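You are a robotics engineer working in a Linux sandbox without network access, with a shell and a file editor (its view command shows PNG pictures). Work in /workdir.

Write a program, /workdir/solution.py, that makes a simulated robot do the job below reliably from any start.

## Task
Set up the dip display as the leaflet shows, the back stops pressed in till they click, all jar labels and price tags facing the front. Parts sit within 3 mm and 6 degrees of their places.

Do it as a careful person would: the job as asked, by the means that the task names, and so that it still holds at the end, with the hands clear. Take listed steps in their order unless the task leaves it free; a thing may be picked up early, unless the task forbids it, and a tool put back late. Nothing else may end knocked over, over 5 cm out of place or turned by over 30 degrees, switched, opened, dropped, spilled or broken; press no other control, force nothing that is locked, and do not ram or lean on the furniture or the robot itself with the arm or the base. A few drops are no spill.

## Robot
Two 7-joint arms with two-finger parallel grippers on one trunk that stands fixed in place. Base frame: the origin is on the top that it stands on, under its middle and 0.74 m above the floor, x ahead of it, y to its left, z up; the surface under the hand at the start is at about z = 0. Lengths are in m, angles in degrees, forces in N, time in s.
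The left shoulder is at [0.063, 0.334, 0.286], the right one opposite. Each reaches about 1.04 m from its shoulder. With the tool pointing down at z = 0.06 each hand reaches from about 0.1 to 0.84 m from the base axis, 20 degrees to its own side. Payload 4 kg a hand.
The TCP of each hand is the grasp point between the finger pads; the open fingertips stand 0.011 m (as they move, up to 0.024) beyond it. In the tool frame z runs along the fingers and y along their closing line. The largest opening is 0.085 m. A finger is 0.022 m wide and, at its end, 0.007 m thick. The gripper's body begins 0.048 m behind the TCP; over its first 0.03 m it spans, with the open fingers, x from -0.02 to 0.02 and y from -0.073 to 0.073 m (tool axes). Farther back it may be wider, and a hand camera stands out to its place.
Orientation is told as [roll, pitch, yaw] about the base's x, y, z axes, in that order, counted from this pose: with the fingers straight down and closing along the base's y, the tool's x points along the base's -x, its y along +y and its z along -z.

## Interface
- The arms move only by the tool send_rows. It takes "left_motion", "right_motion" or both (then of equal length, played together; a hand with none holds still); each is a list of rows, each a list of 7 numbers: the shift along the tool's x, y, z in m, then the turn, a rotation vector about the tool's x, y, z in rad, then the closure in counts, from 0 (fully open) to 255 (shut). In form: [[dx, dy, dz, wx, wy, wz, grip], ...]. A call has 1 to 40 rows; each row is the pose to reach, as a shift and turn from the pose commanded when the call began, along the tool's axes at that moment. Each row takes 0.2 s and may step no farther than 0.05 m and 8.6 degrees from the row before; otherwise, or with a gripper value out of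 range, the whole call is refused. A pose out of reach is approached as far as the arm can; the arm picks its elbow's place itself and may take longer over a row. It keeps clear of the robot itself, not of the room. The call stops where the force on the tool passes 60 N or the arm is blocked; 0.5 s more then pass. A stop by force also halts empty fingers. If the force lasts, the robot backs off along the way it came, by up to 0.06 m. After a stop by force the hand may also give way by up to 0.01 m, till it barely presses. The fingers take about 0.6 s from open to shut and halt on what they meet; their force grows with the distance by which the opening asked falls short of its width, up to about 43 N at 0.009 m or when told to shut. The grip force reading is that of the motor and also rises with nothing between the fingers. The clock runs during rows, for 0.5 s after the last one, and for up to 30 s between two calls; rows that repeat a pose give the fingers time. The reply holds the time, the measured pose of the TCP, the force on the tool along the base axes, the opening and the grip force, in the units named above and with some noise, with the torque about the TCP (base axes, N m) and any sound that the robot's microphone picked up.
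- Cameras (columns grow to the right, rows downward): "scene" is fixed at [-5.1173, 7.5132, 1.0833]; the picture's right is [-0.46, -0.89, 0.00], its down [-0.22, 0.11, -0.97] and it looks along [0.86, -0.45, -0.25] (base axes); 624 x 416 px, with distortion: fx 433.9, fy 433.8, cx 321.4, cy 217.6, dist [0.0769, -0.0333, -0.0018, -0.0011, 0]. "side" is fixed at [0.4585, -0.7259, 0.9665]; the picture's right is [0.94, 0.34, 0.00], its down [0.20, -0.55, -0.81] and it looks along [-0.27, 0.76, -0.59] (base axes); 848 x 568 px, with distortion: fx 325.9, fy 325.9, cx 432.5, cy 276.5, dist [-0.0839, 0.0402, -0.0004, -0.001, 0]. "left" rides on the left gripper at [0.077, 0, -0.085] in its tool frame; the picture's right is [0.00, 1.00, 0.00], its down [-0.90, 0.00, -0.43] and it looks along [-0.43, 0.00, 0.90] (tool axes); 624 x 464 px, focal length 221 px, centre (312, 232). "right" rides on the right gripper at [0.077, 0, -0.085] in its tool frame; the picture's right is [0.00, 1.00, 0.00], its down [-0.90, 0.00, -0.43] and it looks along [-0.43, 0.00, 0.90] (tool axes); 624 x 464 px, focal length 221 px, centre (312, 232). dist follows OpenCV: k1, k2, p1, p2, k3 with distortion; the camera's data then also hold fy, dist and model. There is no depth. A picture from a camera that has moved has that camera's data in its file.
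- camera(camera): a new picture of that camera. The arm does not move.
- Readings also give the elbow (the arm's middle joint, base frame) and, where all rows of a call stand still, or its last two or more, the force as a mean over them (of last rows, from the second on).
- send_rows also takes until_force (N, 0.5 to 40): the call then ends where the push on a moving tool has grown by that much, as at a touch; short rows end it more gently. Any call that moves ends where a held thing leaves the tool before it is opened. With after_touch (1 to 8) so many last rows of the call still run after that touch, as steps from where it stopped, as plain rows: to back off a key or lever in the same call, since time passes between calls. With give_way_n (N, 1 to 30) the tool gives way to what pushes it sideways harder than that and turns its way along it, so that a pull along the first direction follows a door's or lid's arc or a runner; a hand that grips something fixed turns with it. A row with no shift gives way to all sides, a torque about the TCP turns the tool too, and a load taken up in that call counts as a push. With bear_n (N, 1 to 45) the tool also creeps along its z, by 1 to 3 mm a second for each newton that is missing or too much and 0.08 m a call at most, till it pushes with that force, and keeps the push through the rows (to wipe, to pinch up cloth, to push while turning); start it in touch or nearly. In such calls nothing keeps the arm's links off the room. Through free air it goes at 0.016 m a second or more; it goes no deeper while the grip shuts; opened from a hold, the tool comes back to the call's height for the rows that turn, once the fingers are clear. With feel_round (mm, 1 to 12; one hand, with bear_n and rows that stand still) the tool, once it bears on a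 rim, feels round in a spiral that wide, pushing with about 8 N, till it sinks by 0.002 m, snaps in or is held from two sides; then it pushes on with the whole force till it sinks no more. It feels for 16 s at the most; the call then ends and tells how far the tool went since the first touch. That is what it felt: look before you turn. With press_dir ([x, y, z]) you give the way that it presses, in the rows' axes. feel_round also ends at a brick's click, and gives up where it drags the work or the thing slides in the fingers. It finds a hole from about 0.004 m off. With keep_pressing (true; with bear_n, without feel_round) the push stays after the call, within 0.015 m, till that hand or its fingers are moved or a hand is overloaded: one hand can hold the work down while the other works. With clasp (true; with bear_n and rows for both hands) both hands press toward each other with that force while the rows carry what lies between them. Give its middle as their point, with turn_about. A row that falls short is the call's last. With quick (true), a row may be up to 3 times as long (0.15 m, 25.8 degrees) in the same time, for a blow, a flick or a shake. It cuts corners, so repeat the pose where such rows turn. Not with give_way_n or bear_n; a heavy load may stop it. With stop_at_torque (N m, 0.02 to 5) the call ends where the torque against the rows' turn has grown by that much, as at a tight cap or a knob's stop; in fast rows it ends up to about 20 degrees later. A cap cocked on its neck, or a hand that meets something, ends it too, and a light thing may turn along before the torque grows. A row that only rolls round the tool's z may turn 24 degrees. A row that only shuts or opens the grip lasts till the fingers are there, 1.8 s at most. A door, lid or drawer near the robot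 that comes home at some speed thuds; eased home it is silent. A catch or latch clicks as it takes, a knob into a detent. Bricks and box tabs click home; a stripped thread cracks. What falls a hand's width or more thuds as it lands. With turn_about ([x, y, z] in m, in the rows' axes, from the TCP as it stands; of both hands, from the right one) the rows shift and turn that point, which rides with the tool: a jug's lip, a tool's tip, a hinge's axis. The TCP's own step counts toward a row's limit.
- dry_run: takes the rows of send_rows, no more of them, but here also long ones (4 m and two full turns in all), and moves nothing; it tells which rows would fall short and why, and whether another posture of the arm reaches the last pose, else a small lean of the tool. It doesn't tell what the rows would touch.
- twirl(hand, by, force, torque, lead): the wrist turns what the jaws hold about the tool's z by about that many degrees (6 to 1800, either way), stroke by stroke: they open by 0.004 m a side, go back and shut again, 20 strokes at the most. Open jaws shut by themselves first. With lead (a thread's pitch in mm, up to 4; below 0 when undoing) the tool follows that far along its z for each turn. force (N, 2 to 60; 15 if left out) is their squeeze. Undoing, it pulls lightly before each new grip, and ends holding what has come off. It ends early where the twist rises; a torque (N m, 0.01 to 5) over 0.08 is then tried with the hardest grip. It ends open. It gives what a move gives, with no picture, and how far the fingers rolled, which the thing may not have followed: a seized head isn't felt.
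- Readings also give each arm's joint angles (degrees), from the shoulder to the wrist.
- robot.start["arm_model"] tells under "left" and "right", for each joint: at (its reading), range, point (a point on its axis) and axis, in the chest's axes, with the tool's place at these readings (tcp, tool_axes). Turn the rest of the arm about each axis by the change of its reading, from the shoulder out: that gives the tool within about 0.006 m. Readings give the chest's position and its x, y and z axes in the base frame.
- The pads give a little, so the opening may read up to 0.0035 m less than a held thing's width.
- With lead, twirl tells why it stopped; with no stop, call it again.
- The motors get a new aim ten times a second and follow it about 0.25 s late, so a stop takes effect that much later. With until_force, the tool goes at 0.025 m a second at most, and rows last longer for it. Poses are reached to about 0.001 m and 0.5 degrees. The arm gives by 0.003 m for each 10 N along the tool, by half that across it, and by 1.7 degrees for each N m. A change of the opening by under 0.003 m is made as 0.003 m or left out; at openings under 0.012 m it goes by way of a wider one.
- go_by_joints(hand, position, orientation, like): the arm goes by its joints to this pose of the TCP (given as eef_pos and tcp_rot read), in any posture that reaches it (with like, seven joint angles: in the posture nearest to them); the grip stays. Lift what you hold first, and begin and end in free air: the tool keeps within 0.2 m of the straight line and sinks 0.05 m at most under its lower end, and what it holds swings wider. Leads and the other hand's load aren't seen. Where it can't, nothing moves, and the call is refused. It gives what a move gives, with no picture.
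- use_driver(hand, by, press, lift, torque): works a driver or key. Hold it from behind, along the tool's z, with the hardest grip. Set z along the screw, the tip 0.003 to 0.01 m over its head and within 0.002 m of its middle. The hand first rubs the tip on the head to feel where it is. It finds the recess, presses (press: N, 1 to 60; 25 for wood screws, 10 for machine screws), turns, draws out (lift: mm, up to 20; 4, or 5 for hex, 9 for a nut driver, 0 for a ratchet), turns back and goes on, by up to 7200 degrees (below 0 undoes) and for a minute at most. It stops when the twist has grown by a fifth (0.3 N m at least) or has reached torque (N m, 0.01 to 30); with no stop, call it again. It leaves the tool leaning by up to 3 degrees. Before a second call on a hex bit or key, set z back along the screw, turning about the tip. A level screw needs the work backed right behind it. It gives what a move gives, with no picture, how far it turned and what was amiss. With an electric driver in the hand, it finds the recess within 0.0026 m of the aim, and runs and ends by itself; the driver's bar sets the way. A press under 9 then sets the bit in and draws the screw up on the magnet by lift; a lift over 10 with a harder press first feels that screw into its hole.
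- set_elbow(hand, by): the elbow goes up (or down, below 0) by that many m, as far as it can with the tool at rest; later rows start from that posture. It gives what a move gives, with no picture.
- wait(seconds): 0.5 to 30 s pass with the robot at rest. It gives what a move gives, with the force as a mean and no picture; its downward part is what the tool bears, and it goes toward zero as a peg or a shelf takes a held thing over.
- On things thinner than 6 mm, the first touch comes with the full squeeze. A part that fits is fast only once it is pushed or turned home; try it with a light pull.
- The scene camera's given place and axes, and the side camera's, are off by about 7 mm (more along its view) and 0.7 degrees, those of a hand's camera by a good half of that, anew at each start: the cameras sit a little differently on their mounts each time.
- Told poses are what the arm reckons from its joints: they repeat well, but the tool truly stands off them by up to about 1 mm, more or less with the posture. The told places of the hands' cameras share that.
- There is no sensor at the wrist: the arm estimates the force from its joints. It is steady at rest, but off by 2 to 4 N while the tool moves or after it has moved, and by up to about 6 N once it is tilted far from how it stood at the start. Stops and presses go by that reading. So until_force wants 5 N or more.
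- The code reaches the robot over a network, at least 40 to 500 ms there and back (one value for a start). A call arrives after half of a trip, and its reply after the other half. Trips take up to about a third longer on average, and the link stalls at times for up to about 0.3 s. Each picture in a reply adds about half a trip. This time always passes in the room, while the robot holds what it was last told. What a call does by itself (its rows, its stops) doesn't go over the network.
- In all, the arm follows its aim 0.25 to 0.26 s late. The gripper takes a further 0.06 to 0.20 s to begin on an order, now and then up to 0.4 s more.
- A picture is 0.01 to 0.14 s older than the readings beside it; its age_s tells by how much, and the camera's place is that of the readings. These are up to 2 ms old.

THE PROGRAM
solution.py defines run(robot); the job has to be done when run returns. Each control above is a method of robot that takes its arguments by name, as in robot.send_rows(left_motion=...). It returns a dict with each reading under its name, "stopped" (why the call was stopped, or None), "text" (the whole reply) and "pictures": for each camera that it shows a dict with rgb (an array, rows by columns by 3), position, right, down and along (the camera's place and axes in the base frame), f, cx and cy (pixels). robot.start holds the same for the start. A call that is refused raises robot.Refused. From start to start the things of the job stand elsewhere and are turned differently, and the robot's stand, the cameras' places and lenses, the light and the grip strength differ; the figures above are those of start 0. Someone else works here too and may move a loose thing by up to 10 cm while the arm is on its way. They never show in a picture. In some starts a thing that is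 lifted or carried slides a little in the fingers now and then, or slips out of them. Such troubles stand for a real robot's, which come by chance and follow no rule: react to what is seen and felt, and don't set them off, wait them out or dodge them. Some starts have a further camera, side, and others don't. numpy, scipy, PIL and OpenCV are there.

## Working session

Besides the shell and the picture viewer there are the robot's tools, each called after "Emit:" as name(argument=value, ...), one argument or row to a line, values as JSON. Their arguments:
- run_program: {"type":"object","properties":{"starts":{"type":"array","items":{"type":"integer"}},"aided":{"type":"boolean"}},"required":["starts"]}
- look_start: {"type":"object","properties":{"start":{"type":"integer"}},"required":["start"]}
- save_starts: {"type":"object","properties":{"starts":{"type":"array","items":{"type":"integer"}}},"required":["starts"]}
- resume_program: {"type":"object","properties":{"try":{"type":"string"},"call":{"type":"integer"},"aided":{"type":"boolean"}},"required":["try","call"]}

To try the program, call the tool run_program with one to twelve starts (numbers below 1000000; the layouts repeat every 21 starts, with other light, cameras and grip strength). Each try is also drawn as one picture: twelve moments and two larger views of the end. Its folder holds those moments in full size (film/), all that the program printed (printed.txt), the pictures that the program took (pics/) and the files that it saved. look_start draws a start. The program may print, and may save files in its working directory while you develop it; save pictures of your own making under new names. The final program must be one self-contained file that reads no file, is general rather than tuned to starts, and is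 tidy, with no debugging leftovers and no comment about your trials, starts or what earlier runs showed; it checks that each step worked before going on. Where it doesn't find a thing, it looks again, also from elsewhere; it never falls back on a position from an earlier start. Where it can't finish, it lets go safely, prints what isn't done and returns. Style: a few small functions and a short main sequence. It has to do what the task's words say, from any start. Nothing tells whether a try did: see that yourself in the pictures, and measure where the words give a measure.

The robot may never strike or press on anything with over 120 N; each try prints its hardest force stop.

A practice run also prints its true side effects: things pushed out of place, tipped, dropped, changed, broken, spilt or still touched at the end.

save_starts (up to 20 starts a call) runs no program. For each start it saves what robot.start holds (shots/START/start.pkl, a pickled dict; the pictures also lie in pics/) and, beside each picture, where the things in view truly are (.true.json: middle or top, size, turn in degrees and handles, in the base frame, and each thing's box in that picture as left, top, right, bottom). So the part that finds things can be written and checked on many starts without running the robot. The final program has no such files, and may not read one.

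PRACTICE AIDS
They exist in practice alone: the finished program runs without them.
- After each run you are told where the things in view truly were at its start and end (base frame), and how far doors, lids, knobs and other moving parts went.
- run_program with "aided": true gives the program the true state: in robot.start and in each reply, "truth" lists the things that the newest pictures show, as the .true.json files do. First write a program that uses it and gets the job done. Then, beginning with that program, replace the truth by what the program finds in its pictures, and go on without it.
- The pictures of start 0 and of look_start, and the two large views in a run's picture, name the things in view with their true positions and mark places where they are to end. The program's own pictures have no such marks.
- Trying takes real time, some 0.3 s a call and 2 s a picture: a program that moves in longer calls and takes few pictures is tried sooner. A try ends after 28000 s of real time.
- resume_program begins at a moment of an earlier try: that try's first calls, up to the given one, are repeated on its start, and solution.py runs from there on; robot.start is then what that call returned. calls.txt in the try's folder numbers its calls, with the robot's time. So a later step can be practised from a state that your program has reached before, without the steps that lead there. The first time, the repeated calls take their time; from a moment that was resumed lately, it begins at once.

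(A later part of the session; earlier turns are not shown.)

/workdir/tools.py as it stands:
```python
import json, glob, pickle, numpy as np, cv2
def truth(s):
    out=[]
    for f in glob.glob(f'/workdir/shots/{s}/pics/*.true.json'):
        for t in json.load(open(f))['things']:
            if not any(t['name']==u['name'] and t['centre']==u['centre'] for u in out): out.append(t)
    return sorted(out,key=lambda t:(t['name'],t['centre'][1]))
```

View /workdir/m1.png

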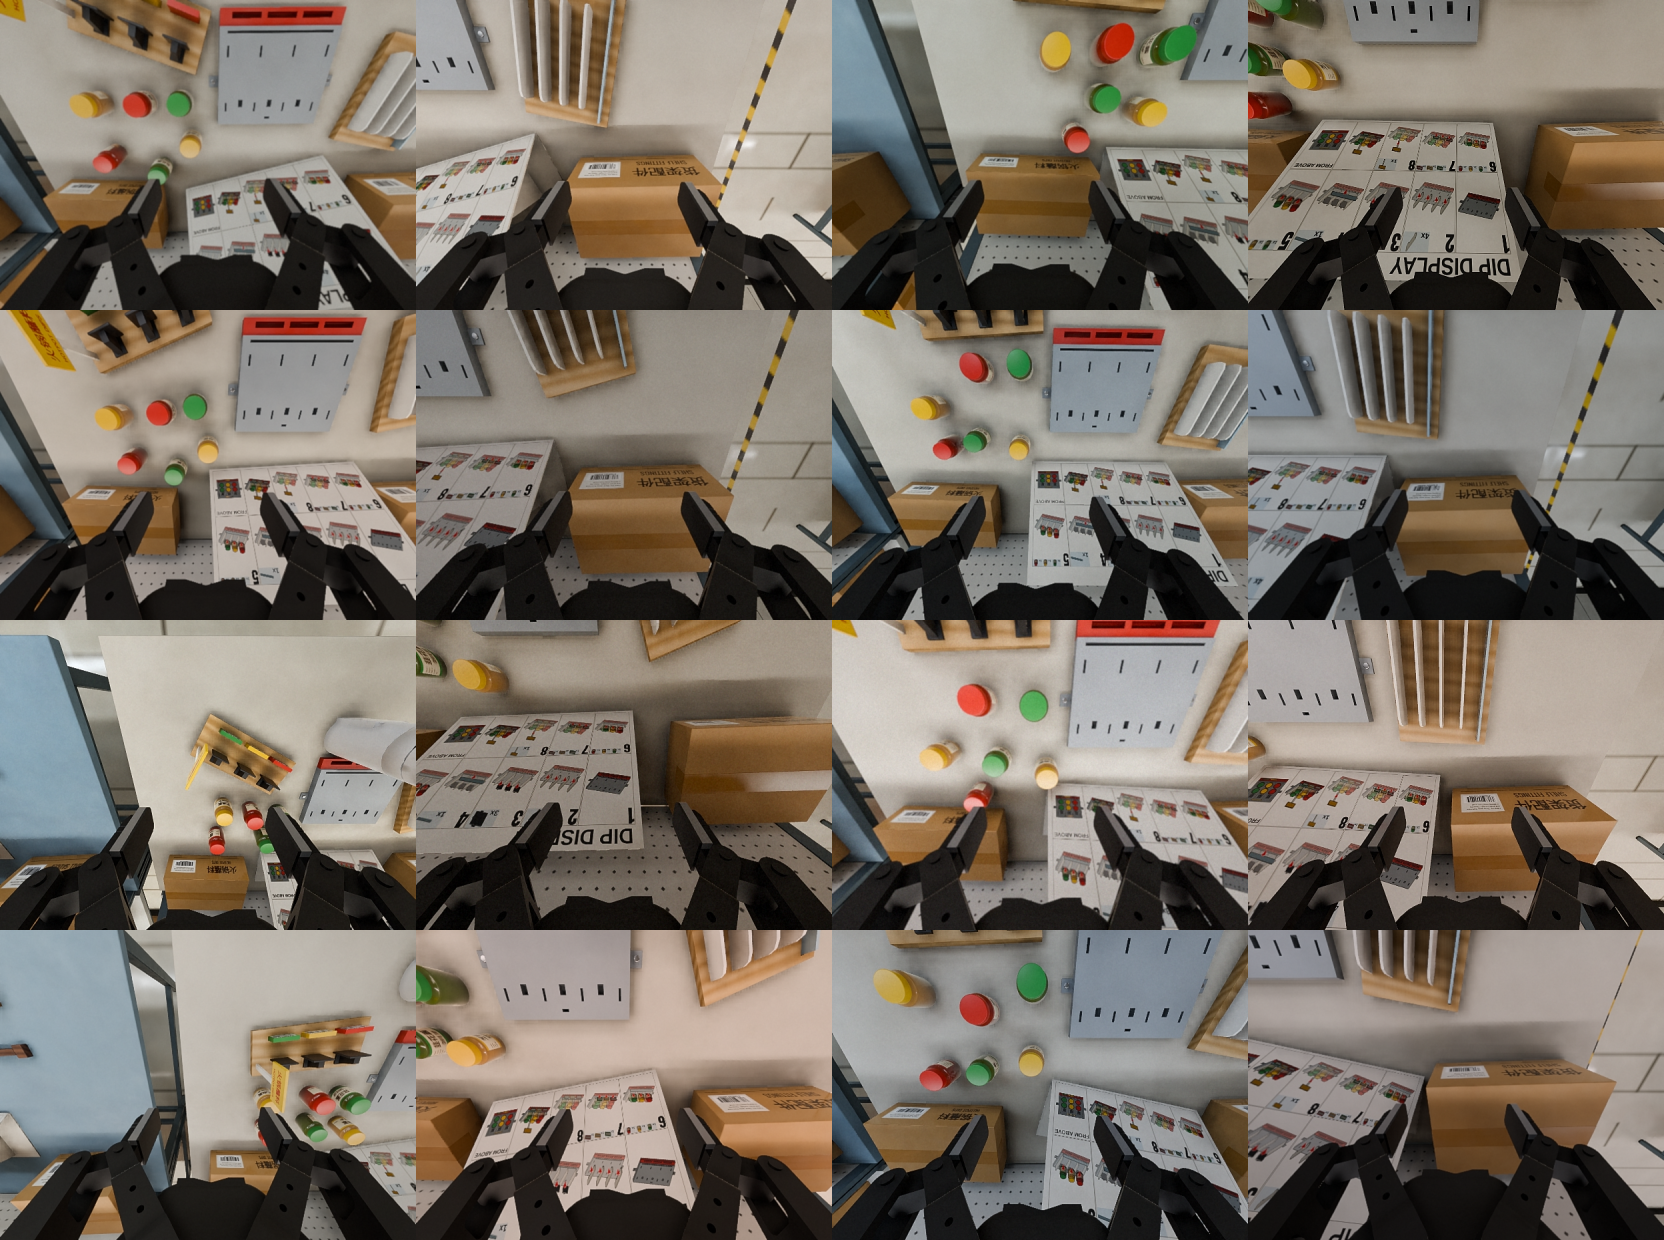

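View /workdir/m2.png

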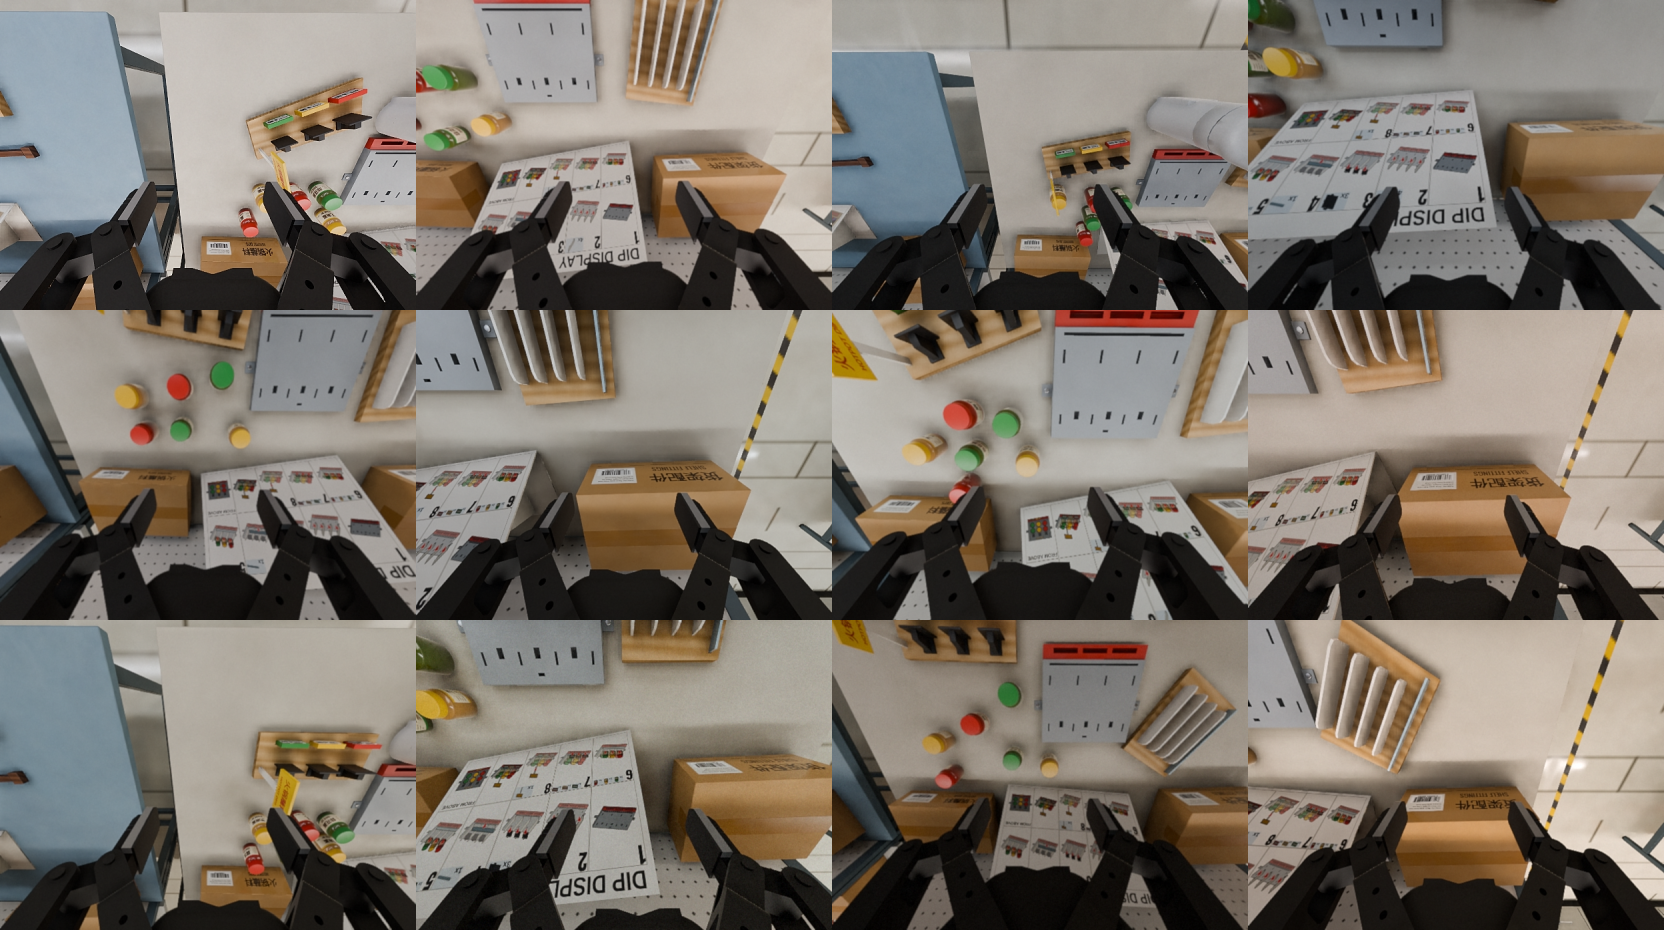

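```bash
cd /workdir; cat > lib0.py <<'EOF'
import numpy as np, cv2, pickle, time
from scipy.spatial.transform import Rotation as Rot
R0=np.diag([-1.,1,-1])
np.set_printoptions(precision=4,suppress=True,linewidth=200)
def rot(roll=0,pitch=0,yaw=0): return Rot.from_euler('xyz',[roll,pitch,yaw],degrees=True).as_matrix()@R0
class Hand:
    def __init__(s,robot,name):
        s.robot=robot; s.name=name; s.grip=0; s.read(robot.start); s.sync()
    def read(s,r):
        s.last=r; s.mp=np.array(r[s.name+'_eef_pos']); s.mR=rot(*r[s.name+'_tcp_rot']); s.gap=r[s.name+'_finger_gap']; s.force=np.array(r[s.name+'_ft_force'])
    def sync(s): s.p=s.mp.copy(); s.R=s.mR.copy()
    def rows(s,p,R,grip,step=0.045,astep=8):
        d=s.R.T@(np.array(p)-s.p); w=Rot.from_matrix(s.R.T@R).as_rotvec()
        n=int(max(1,np.ceil(np.linalg.norm(d)/step),np.ceil(np.degrees(np.linalg.norm(w))/astep)))
        return [[*map(float,d*k/n),*map(float,w*k/n),grip] for k in range(1,n+1)]
    def move(s,p=None,R=None,grip=None,step=0.045,hold=0,**kw):
        p=s.p if p is None else np.array(p,float); R=s.R if R is None else R
        if grip is not None: s.grip=grip
        rows=s.rows(p,R,s.grip,step); rows+=[rows[-1]]*hold
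        r=s.robot.send_rows(**{s.name+'_motion':rows},**kw); s.read(r)
        s.p=p.copy(); s.R=R.copy()
        if r['stopped']: print('stopped',r['stopped']); s.sync()
        return r
    def pic(s,tag=None):
        r=s.robot.camera(camera=s.name); s.read(r)
        p=r['pictures'][s.name]
        if tag: pickle.dump({'pic':p,'p':s.mp,'R':s.mR,'gap':s.gap,'truth':r.get('truth')},open(tag+'.pkl','wb')); cv2.imwrite(tag+'.png',p['rgb'][...,::-1])
        return p
EOF
cat lib0.py > solution.py; cat >> solution.py <<'EOF'
def run(robot):
    L=Hand(robot,'left'); R=Hand(robot,'right')
    print(robot.start.get('truth'))
    t=time.time()
    r=R.move([0.47,0.0,0.25],rot(0,-15,0),grip=0); print(r['text'],r['pictures'].keys(),r.keys(),time.time()-t)
    R.pic('leaf0')
    for i,(y,z) in enumerate([(0.13,0.2),(0.05,0.2),(-0.03,0.2)]):
        r=R.move([0.50,y,z],rot(0,-0,0)); print(R.mp,R.p)
        R.pic(f'leaf{i+1}')
    R.move([0.35,0.05,0.3],rot(0,0,0))
    R.move([0.32,0.12,0.12],rot(0,0,0)); R.pic('base0')
    R.move([0.26,0.12,0.08],rot(0,0,0)); R.pic('base1')
    R.move([0.40,0.12,0.08],rot(0,0,0)); R.pic('base2')
    R.move([0.30,0.0,0.2],rot(0,0,0))
    R.move([0.22,-0.13,0.12],rot(0,0,0)); R.pic('board0')
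    R.move([0.25,-0.05,0.2],rot(0,0,0))
    R.move([0.28,-0.02,0.12],rot(0,0,-90)); R.pic('board1')
    R.move([0.28,-0.1,0.25],rot(0,0,-90)); R.pic('board2')
    L.move([0.3,0.38,0.2],rot(0,0,0)); L.pic('rack0')
    L.move([0.28,0.30,0.12],rot(0,0,90)); L.pic('rack1')
    L.move([0.28,0.45,0.2],rot(0,0,0))
    L.move([0.28,0.48,0.12],rot(0,0,-90)); r=L.pic('rack2')
    print(L.last['text'])
EOF
```

```text
(no output)
```

Emit:
run_program(
  starts=[0],
  aided=true,
)

```text
start 0: the program crashed; ended at 1 s after 2 calls; force stops 0; side effects: none; picture: runs/003_start0/film.png
truly, at the start (base frame, m): lane divider middle [0.273, 0.416, 0.034], turned -84.0 degrees; lane divider middle [0.277, 0.38, 0.034], turned -84.0 degrees; lane divider middle [0.281, 0.344, 0.034], turned -84.0 degrees; lane divider middle [0.285, 0.309, 0.034], turned -84.0 degrees; front fence middle [0.269, 0.452, 0.023], turned 6.0 degrees; red price tag middle [0.149, -0.103, 0.026], turned -82.0 degrees; red bean curd jar middle [0.335, -0.195, 0.037], turned -130.0 degrees; red bean curd jar middle [0.423, -0.296, 0.037], turned -21.0 degrees; yellow price tag middle [0.159, -0.177, 0.026], turned -82.0 degrees; yellow sesame dip jar middle [0.334, -0.302, 0.037], turned -65.0 degrees; yellow sesame dip jar middle [0.433, -0.038, 0.037], turned -123.0 degrees; green price tag middle [0.17, -0.251, 0.026], turned -82.0 degrees; green chive dip jar middle [0.337, -0.103, 0.037], turned -31.0 degrees; green chive dip jar middle [0.431, -0.199, 0.037], turned -116.0 degrees; offer flag middle [0.241, -0.293, 0.083], turned 8.0 degrees; back stop middle [0.214, -0.094, 0.037], turned -82.0 degrees
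truly, at the end (base frame, m): lane divider middle [0.273, 0.416, 0.034], turned -84.0 degrees; lane divider middle [0.277, 0.38, 0.034], turned -84.0 degrees; lane divider middle [0.281, 0.344, 0.034], turned -84.0 degrees; lane divider middle [0.285, 0.309, 0.034], turned -84.0 degrees; front fence middle [0.269, 0.452, 0.023], turned 6.0 degrees; red price tag middle [0.149, -0.103, 0.026], turned -82.0 degrees; red bean curd jar middle [0.335, -0.195, 0.037], turned -130.0 degrees; red bean curd jar middle [0.423, -0.296, 0.037], turned -21.0 degrees; yellow price tag middle [0.159, -0.177, 0.026], turned -82.0 degrees; yellow sesame dip jar middle [0.334, -0.302, 0.037], turned -65.0 degrees; yellow sesame dip jar middle [0.433, -0.038, 0.037], turned -123.0 degrees; green price tag middle [0.17, -0.251, 0.026], turned -82.0 degrees; green chive dip jar middle [0.337, -0.103, 0.037], turned -31.0 degrees; green chive dip jar middle [0.431, -0.199, 0.037], turned -116.0 degrees; offer flag middle [0.241, -0.293, 0.083], turned 8.0 degrees; back stop middle [0.214, -0.094, 0.037], turned -82.0 degrees
n chive dip jar', 'centre': [0.337, -0.103, 0.037], 'size': [0.054, 0.054, 0.074], 'yaw': -31.0, 'tilt': 0, 'foot_top_z': [0.0, 0.074]}, {'name': 'green chive dip jar', 'centre': [0.431, -0.199, 0.037], 'size': [0.054, 0.054, 0.074], 'yaw': -116.0, 'tilt': 0, 'foot_top_z': [0.0, 0.074]}, {'name': 'offer flag', 'centre': [0.241, -0.293, 0.083], 'size': [0.08, 0.005, 0.155], 'yaw': 8.0, 'tilt': 1, 'foot_top_z': [0.005, 0.16]}, {'name': 'back stop', 'centre': [0.214, -0.094, 0.037], 'size': [0.044, 0.032, 0.062], 'yaw': -82.0, 'tilt': 0, 'foot_top_z': [0.006, 0.068]}]
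t: 1.2
left_eef_pos: [0.4899, 0.3613, 0.3463]
left_tcp_rot: [0.0, 0.0, -0.1]
left_ft_force: [0.1, 0.2, -0.1]
left_torque: [-0.04, 0.02, 0.01]
left_finger_gap: 0.0853
left_grip_force: 0.1
left_joint angles: [37.0, 23.3, 63.2, 81.3, -20.7, 87.8, -154.9]
left_elbow: [0.2031, 0.2341, 0.67]
right_eef_pos: [0.4705, -0.0006, 0.2492]
right_tcp_rot: [-0.4, -14.7, -0.1]
right_ft_force: [0.1, 0.6, 0.0]
right_torque: [-0.07, -0.08, 0.15]
right_finger_gap: 0.0853
right_grip_force: 0.1
right_joint angles: [45.7, 25.0, 1.3, 87.2, 11.8, 58.1, 130.0]
right_elbow: [0.188, -0.2069, 0.667]
right joints allow a turn about the tool's z of: [360.0, -50.0]
chest position: [0.0001, -0.0, 0.2858]
chest axes: [[1.0, 0.0, 0.0], [0.0, 1.0, 0.0], [0.0, 0.0, 1.0]] dict_keys([]) dict_keys(['stopped', 'text', 't', 'left_eef_pos', 'left_tcp_rot', 'left_ft_force', 'left_torque', 'left_finger_gap', 'left_grip_force', 'left_joint angles', 'left_elbow', 'right_eef_pos', 'right_tcp_rot', 'right_ft_force', 'right_torque', 'right_finger_gap', 'right_grip_force', 'right_joint angles', 'right_elbow', "right joints allow a turn about the tool's z of", 'chest position', 'chest axes', 'truth', 'pictures']) 0.9268198013305664
Traceback (most recent call last):
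  File "solution.py", line 34, in run
    R.pic('leaf0')
    ~~~~~^^^^^^^^^
  File "solution.py", line 25, in pic
    r=s.robot.camera(camera=s.name); s.read(r)
                                     ~~~~~~^^^
  File "solution.py", line 10, in read
    s.last=r; s.mp=np.array(r[s.name+'_eef_pos']); s.mR=rot(*r[s.name+'_tcp_rot']); s.gap=r[s.name+'_finger_gap']; s.force=np.array(r[s.name+'_ft_force'])
                            ~^^^^^^^^^^^^^^^^^^^
KeyError: 'right_eef_pos'
```

```bash
cd /workdir; sed -i 's/r=s.robot.camera(camera=s.name); s.read(r)/r=s.robot.camera(camera=s.name)/' lib0.py solution.py; sed -i "s/    print(robot.start.get('truth'))/    print(robot.camera(camera='left').keys(), robot.camera(camera='side')['text'])/" solution.py
```

```text
(no output)
```

Emit:
run_program(
  starts=[0],
  aided=true,
)

```text
start 0: the program ran to its end; ended at 35 s after 32 calls; force stops 0; side effects: none; picture: runs/004_start0/film.png
truly, at the start (base frame, m): lane divider middle [0.273, 0.416, 0.034], turned -84.0 degrees; lane divider middle [0.277, 0.38, 0.034], turned -84.0 degrees; lane divider middle [0.281, 0.344, 0.034], turned -84.0 degrees; lane divider middle [0.285, 0.309, 0.034], turned -84.0 degrees; front fence middle [0.269, 0.452, 0.023], turned 6.0 degrees; red price tag middle [0.149, -0.103, 0.026], turned -82.0 degrees; red bean curd jar middle [0.335, -0.195, 0.037], turned -130.0 degrees; red bean curd jar middle [0.423, -0.296, 0.037], turned -21.0 degrees; yellow price tag middle [0.159, -0.177, 0.026], turned -82.0 degrees; yellow sesame dip jar middle [0.334, -0.302, 0.037], turned -65.0 degrees; yellow sesame dip jar middle [0.433, -0.038, 0.037], turned -123.0 degrees; green price tag middle [0.17, -0.251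, 0.026], turned -82.0 degrees; green chive dip jar middle [0.337, -0.103, 0.037], turned -31.0 degrees; green chive dip jar middle [0.431, -0.199, 0.037], turned -116.0 degrees; offer flag middle [0.241, -0.293, 0.083], turned 8.0 degrees; back stop middle [0.214, -0.094, 0.037], turned -82.0 degrees
truly, at the end (base frame, m): lane divider middle [0.273, 0.416, 0.034], turned -84.0 degrees; lane divider middle [0.277, 0.38, 0.034], turned -84.0 degrees; lane divider middle [0.281, 0.344, 0.034], turned -84.0 degrees; lane divider middle [0.285, 0.309, 0.034], turned -84.0 degrees; front fence middle [0.269, 0.452, 0.023], turned 6.0 degrees; red price tag middle [0.149, -0.103, 0.026], turned -82.0 degrees; red bean curd jar middle [0.335, -0.195, 0.037], turned -130.0 degrees; red bean curd jar middle [0.423, -0.296, 0.037], turned -21.0 degrees; yellow price tag middle [0.159, -0.177, 0.026], turned -82.0 degrees; yellow sesame dip jar middle [0.334, -0.302, 0.037], turned -65.0 degrees; yellow sesame dip jar middle [0.433, -0.038, 0.037], turned -123.0 degrees; green price tag middle [0.17, -0.251, 0.026], turned -82.0 degrees; green chive dip jar middle [0.337, -0.103, 0.037], turned -31.0 degrees; green chive dip jar middle [0.431, -0.199, 0.037], turned -116.0 degrees; offer flag middle [0.241, -0.293, 0.083], turned 8.0 degrees; back stop middle [0.214, -0.094, 0.037], turned -82.0 degrees
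dict_keys(['stopped', 'text', 'taken', 'truth', 'pictures']) taken
t: 1.4
left_eef_pos: [0.4898, 0.3615, 0.3463]
left_tcp_rot: [0.0, 0.0, -0.1]
left_ft_force: [0.1, 0.3, -0.1]
left_torque: [-0.06, 0.02, 0.01]
left_finger_gap: 0.0853
left_grip_force: 0.1
left_joint angles: [36.9, 23.3, 63.2, 81.3, -20.7, 87.8, -154.8]
left_elbow: [0.2031, 0.2341, 0.67]
right_eef_pos: [0.4701, 0.0002, 0.25]
right_tcp_rot: [0.0, -14.6, -0.1]
right_ft_force: [0.0, 0.5, 0.9]
right_torque: [-0.22, 0.01, 0.1]
right_finger_gap: 0.0853
right_grip_force: 0.1
right_joint angles: [45.4, 24.8, 1.2, 87.2, 11.4, 57.9, 130.3]
right_elbow: [0.188, -0.2079, 0.668]
right joints allow a turn about the tool's z of: [360.0, -50.0]
chest position: [0.0001, -0.0, 0.2858]
chest axes: [[1.0, 0.0, 0.0], [0.0, 1.0, 0.0], [0.0, 0.0, 1.0]] dict_keys([]) dict_keys(['stopped', 'text', 't', 'left_eef_pos', 'left_tcp_rot', 'left_ft_force', 'left_torque', 'left_finger_gap', 'left_grip_force', 'left_joint angles', 'left_elbow', 'right_eef_pos', 'right_tcp_rot', 'right_ft_force', 'right_torque', 'right_finger_gap', 'right_grip_force', 'right_joint angles', 'right_elbow', "right joints allow a turn about the tool's z of", 'chest position', 'chest axes', 'truth', 'pictures']) 0.9230692386627197
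[0.5    0.131  0.2004] [0.5  0.13 0.2 ]
[0.4996 0.0502 0.1999] [0.5  0.05 0.2 ]
[ 0.4996 -0.03    0.2006] [ 0.5  -0.03  0.2 ]
t: 34.4
left_eef_pos: [0.4778, 0.3946, 0.1936]
left_tcp_rot: [0.2, -0.2, -173.8]
left_ft_force: [1.7, 2.3, 3.2]
left_torque: [-0.21, 0.22, 0.0]
left_finger_gap: 0.0853
left_grip_force: 0.1
left_joint angles: [-0.5, 22.4, 11.8, 101.0, -5.6, 57.3, 8.2]
left_elbow: [0.222, 0.3372, 0.6741]
right_eef_pos: [0.2803, -0.0996, 0.25]
right_tcp_rot: [0.0, 0.0, -89.8]
right_ft_force: [0.2, 0.9, -0.1]
right_torque: [-0.14, -0.03, 0.21]
right_finger_gap: 0.0853
right_grip_force: 0.0
right_joint angles: [58.4, 5.2, 13.4, 112.4, -1.3, 62.5, 45.7]
right_elbow: [0.0849, -0.299, 0.7049]
left joints allow a turn about the tool's z of: [240.0, -240.0]
chest position: [0.0001, -0.0, 0.2858]
chest axes: [[1.0, 0.0, 0.0], [0.0, 1.0, 0.0], [0.0, 0.0, 1.0]]
```

```bash
cd /workdir; ls runs/004_start0 runs/004_start0/*/; cut -c1-220 runs/004_start0/calls.txt; python3 -c "
import pickle,glob,numpy as np
from scipy.spatial.transform import Rotation as Rot
for f in sorted(glob.glob('runs/004_start0/**/*.pkl',recursive=True)):
    d=pickle.load(open(f,'rb')); print(f,d['p'],Rot.from_matrix(d['R']@np.diag([-1.,1,-1])).as_euler('xyz',degrees=True).round(1))
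"
```

```text
runs/004_start0:
base0.pkl
base0.png
base1.pkl
base1.png
base2.pkl
base2.png
board0.pkl
board0.png
board1.pkl
board1.png
board2.pkl
board2.png
calls.txt
film
film.png
leaf0.pkl
leaf0.png
leaf1.pkl
leaf1.png
leaf2.pkl
leaf2.png
leaf3.pkl
leaf3.png
pics
printed.txt
rack0.pkl
rack0.png
rack1.pkl
rack1.png
rack2.pkl
rack2.png
solution.py

runs/004_start0/film/:
00_0s.png
01_5s.png
02_5s.png
03_11s.png
04_17s.png
05_17s.png
06_22s.png
07_22s.png
08_28s.png
09_34s.png
10_34s.png
11_35s.png

runs/004_start0/pics/:
000_left.json
000_left.png
000_right.json
000_right.png
000_scene.json
000_scene.png
000_side.json
000_side.png
001_left.json
001_left.png
002_side.json
002_side.png
004_right.json
004_right.png
006_right.json
006_right.png
008_right.json
008_right.png
011_right.json
011_right.png
014_right.json
014_right.png
017_right.json
017_right.png
019_right.json
019_right.png
023_right.json
023_right.png
027_right.json
027_right.png
029_right.json
029_right.png
031_left.json
031_left.png
034_left.json
034_left.png
038_left.json
038_left.png
1 0.1 s camera
2 0.2 s camera
3 1.4 s send_rows
4 1.5 s camera
5 2.9 s send_rows
6 3.0 s camera
7 4.0 s send_rows
8 4.1 s camera
9 5.2 s send_rows
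10 5.3 s camera
11 7.7 s send_rows
12 10.0 s send_rows
13 10.1 s camera
14 11.1 s send_rows
15 11.1 s camera
16 13.3 s send_rows
17 13.4 s camera
18 15.8 s send_rows
19 17.3 s send_rows
20 17.3 s camera
21 18.6 s send_rows
22 22.3 s send_rows
23 22.4 s camera
24 24.5 s send_rows
25 24.6 s camera
26 26.6 s send_rows
27 26.6 s camera
28 28.4 s send_rows
29 28.4 s camera
30 31.5 s send_rows
31 34.4 s send_rows
32 34.5 s camera
runs/004_start0/base0.pkl [0.3205 0.1197 0.1211] [ 0.2  0.  -0.1]
runs/004_start0/base1.pkl [0.2595 0.1196 0.0802] [ 0.1 -0.1 -0.1]
runs/004_start0/base2.pkl [0.3992 0.1203 0.0803] [ 0.1  0.  -0.1]
runs/004_start0/board0.pkl [ 0.2195 -0.1296  0.1196] [ 0.2  0.  -0.1]
runs/004_start0/board1.pkl [ 0.2801 -0.0196  0.1194] [ -0.   -0.1 -89.8]
runs/004_start0/board2.pkl [ 0.2803 -0.0995  0.2501] [ -0.   -0.1 -89.8]
runs/004_start0/leaf0.pkl [4.701e-01 2.000e-04 2.500e-01] [  0.  -14.6  -0.1]
runs/004_start0/leaf1.pkl [0.5    0.131  0.2004] [ 0.   0.1 -0.2]
runs/004_start0/leaf2.pkl [0.4996 0.0502 0.1999] [ 0.4  0.  -0.1]
runs/004_start0/leaf3.pkl [ 0.4996 -0.03    0.2006] [ 0.2  0.  -0.1]
runs/004_start0/rack0.pkl [0.2999 0.38   0.1999] [-0.  -0.1 -0.1]
runs/004_start0/rack1.pkl [0.2986 0.3746 0.1938] [ 0.1 -0.1  6.1]
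runs/004_start0/rack2.pkl [0.4778 0.3946 0.1936] [   0.2   -0.2 -173.8]
```

View /workdir/runs/004_start0/film.png

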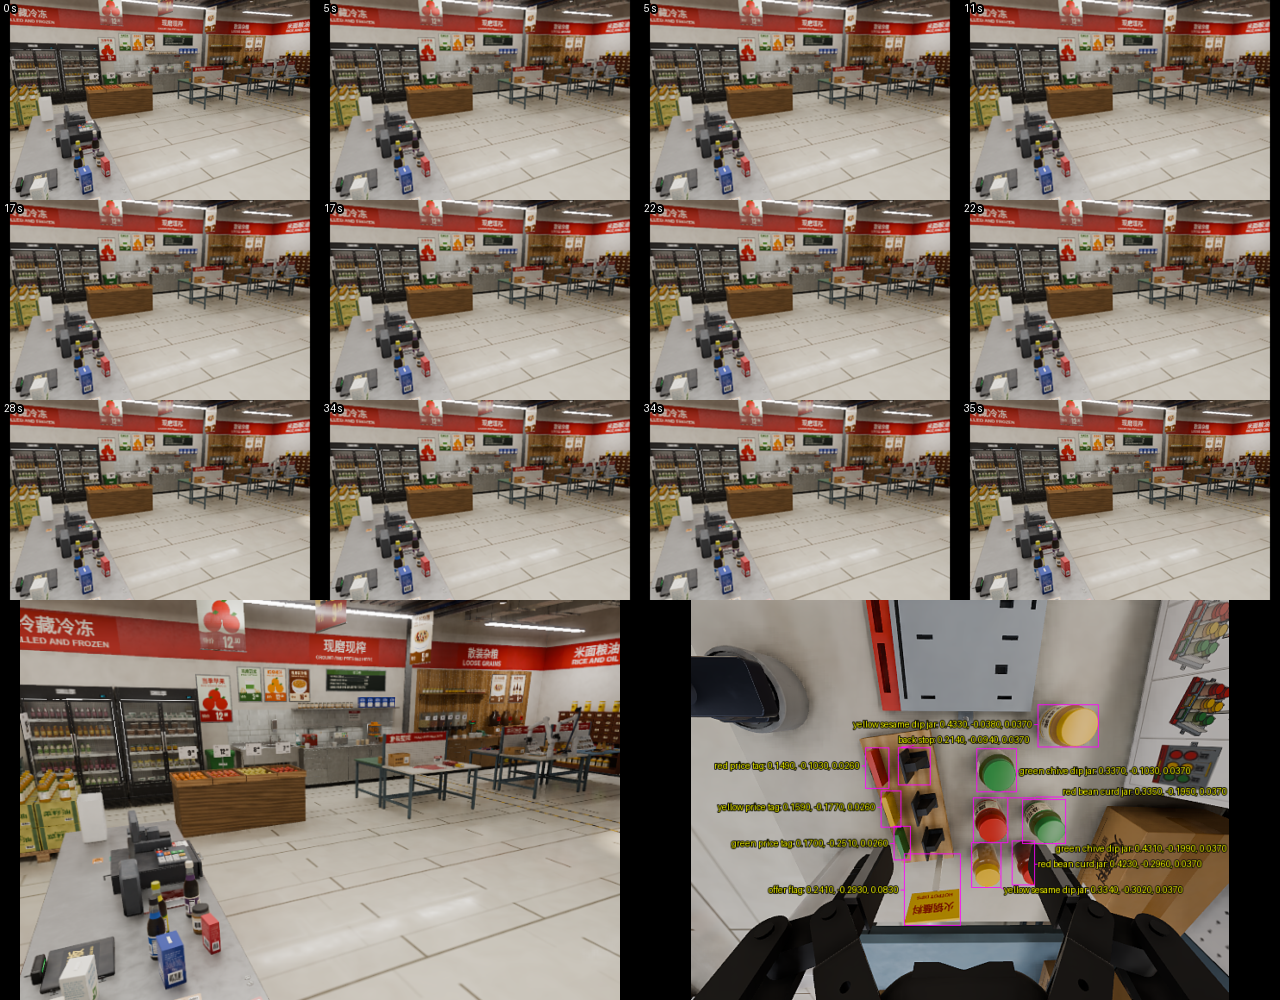

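```bash
cd /workdir; cat >> tools.py <<'EOF'
def mont(files,out,cols=2,scale=1.0,rot=False,crop=None):
    ims=[]
    for f in files:
        a=cv2.imread(f) if isinstance(f,str) else f
        if crop: a=a[crop[1]:crop[3],crop[0]:crop[2]]
        if rot: a=a[::-1,::-1]
        a=cv2.resize(a,None,fx=scale,fy=scale,interpolation=cv2.INTER_CUBIC if scale>1 else cv2.INTER_AREA)
        ims.append(a)
    h=max(a.shape[0] for a in ims); w=max(a.shape[1] for a in ims)
    ims=[np.pad(a,((0,h-a.shape[0]),(0,w-a.shape[1]),(0,0))) for a in ims]
    while len(ims)%cols: ims.append(np.zeros_like(ims[0]))
    cv2.imwrite(out,np.vstack([np.hstack(ims[i:i+cols]) for i in range(0,len(ims),cols)]))
EOF
python3 -c "
from tools import *
d='runs/004_start0/'
mont([d+f'leaf{i}.png' for i in range(4)],'m1.png',2,1.5,True)
mont([d+f'{n}.png' for n in 'base0 base1 base2 board0 board1 rack0'.split()],'m2.png',2,1.3,True)
"
```

```text
(no output)
```

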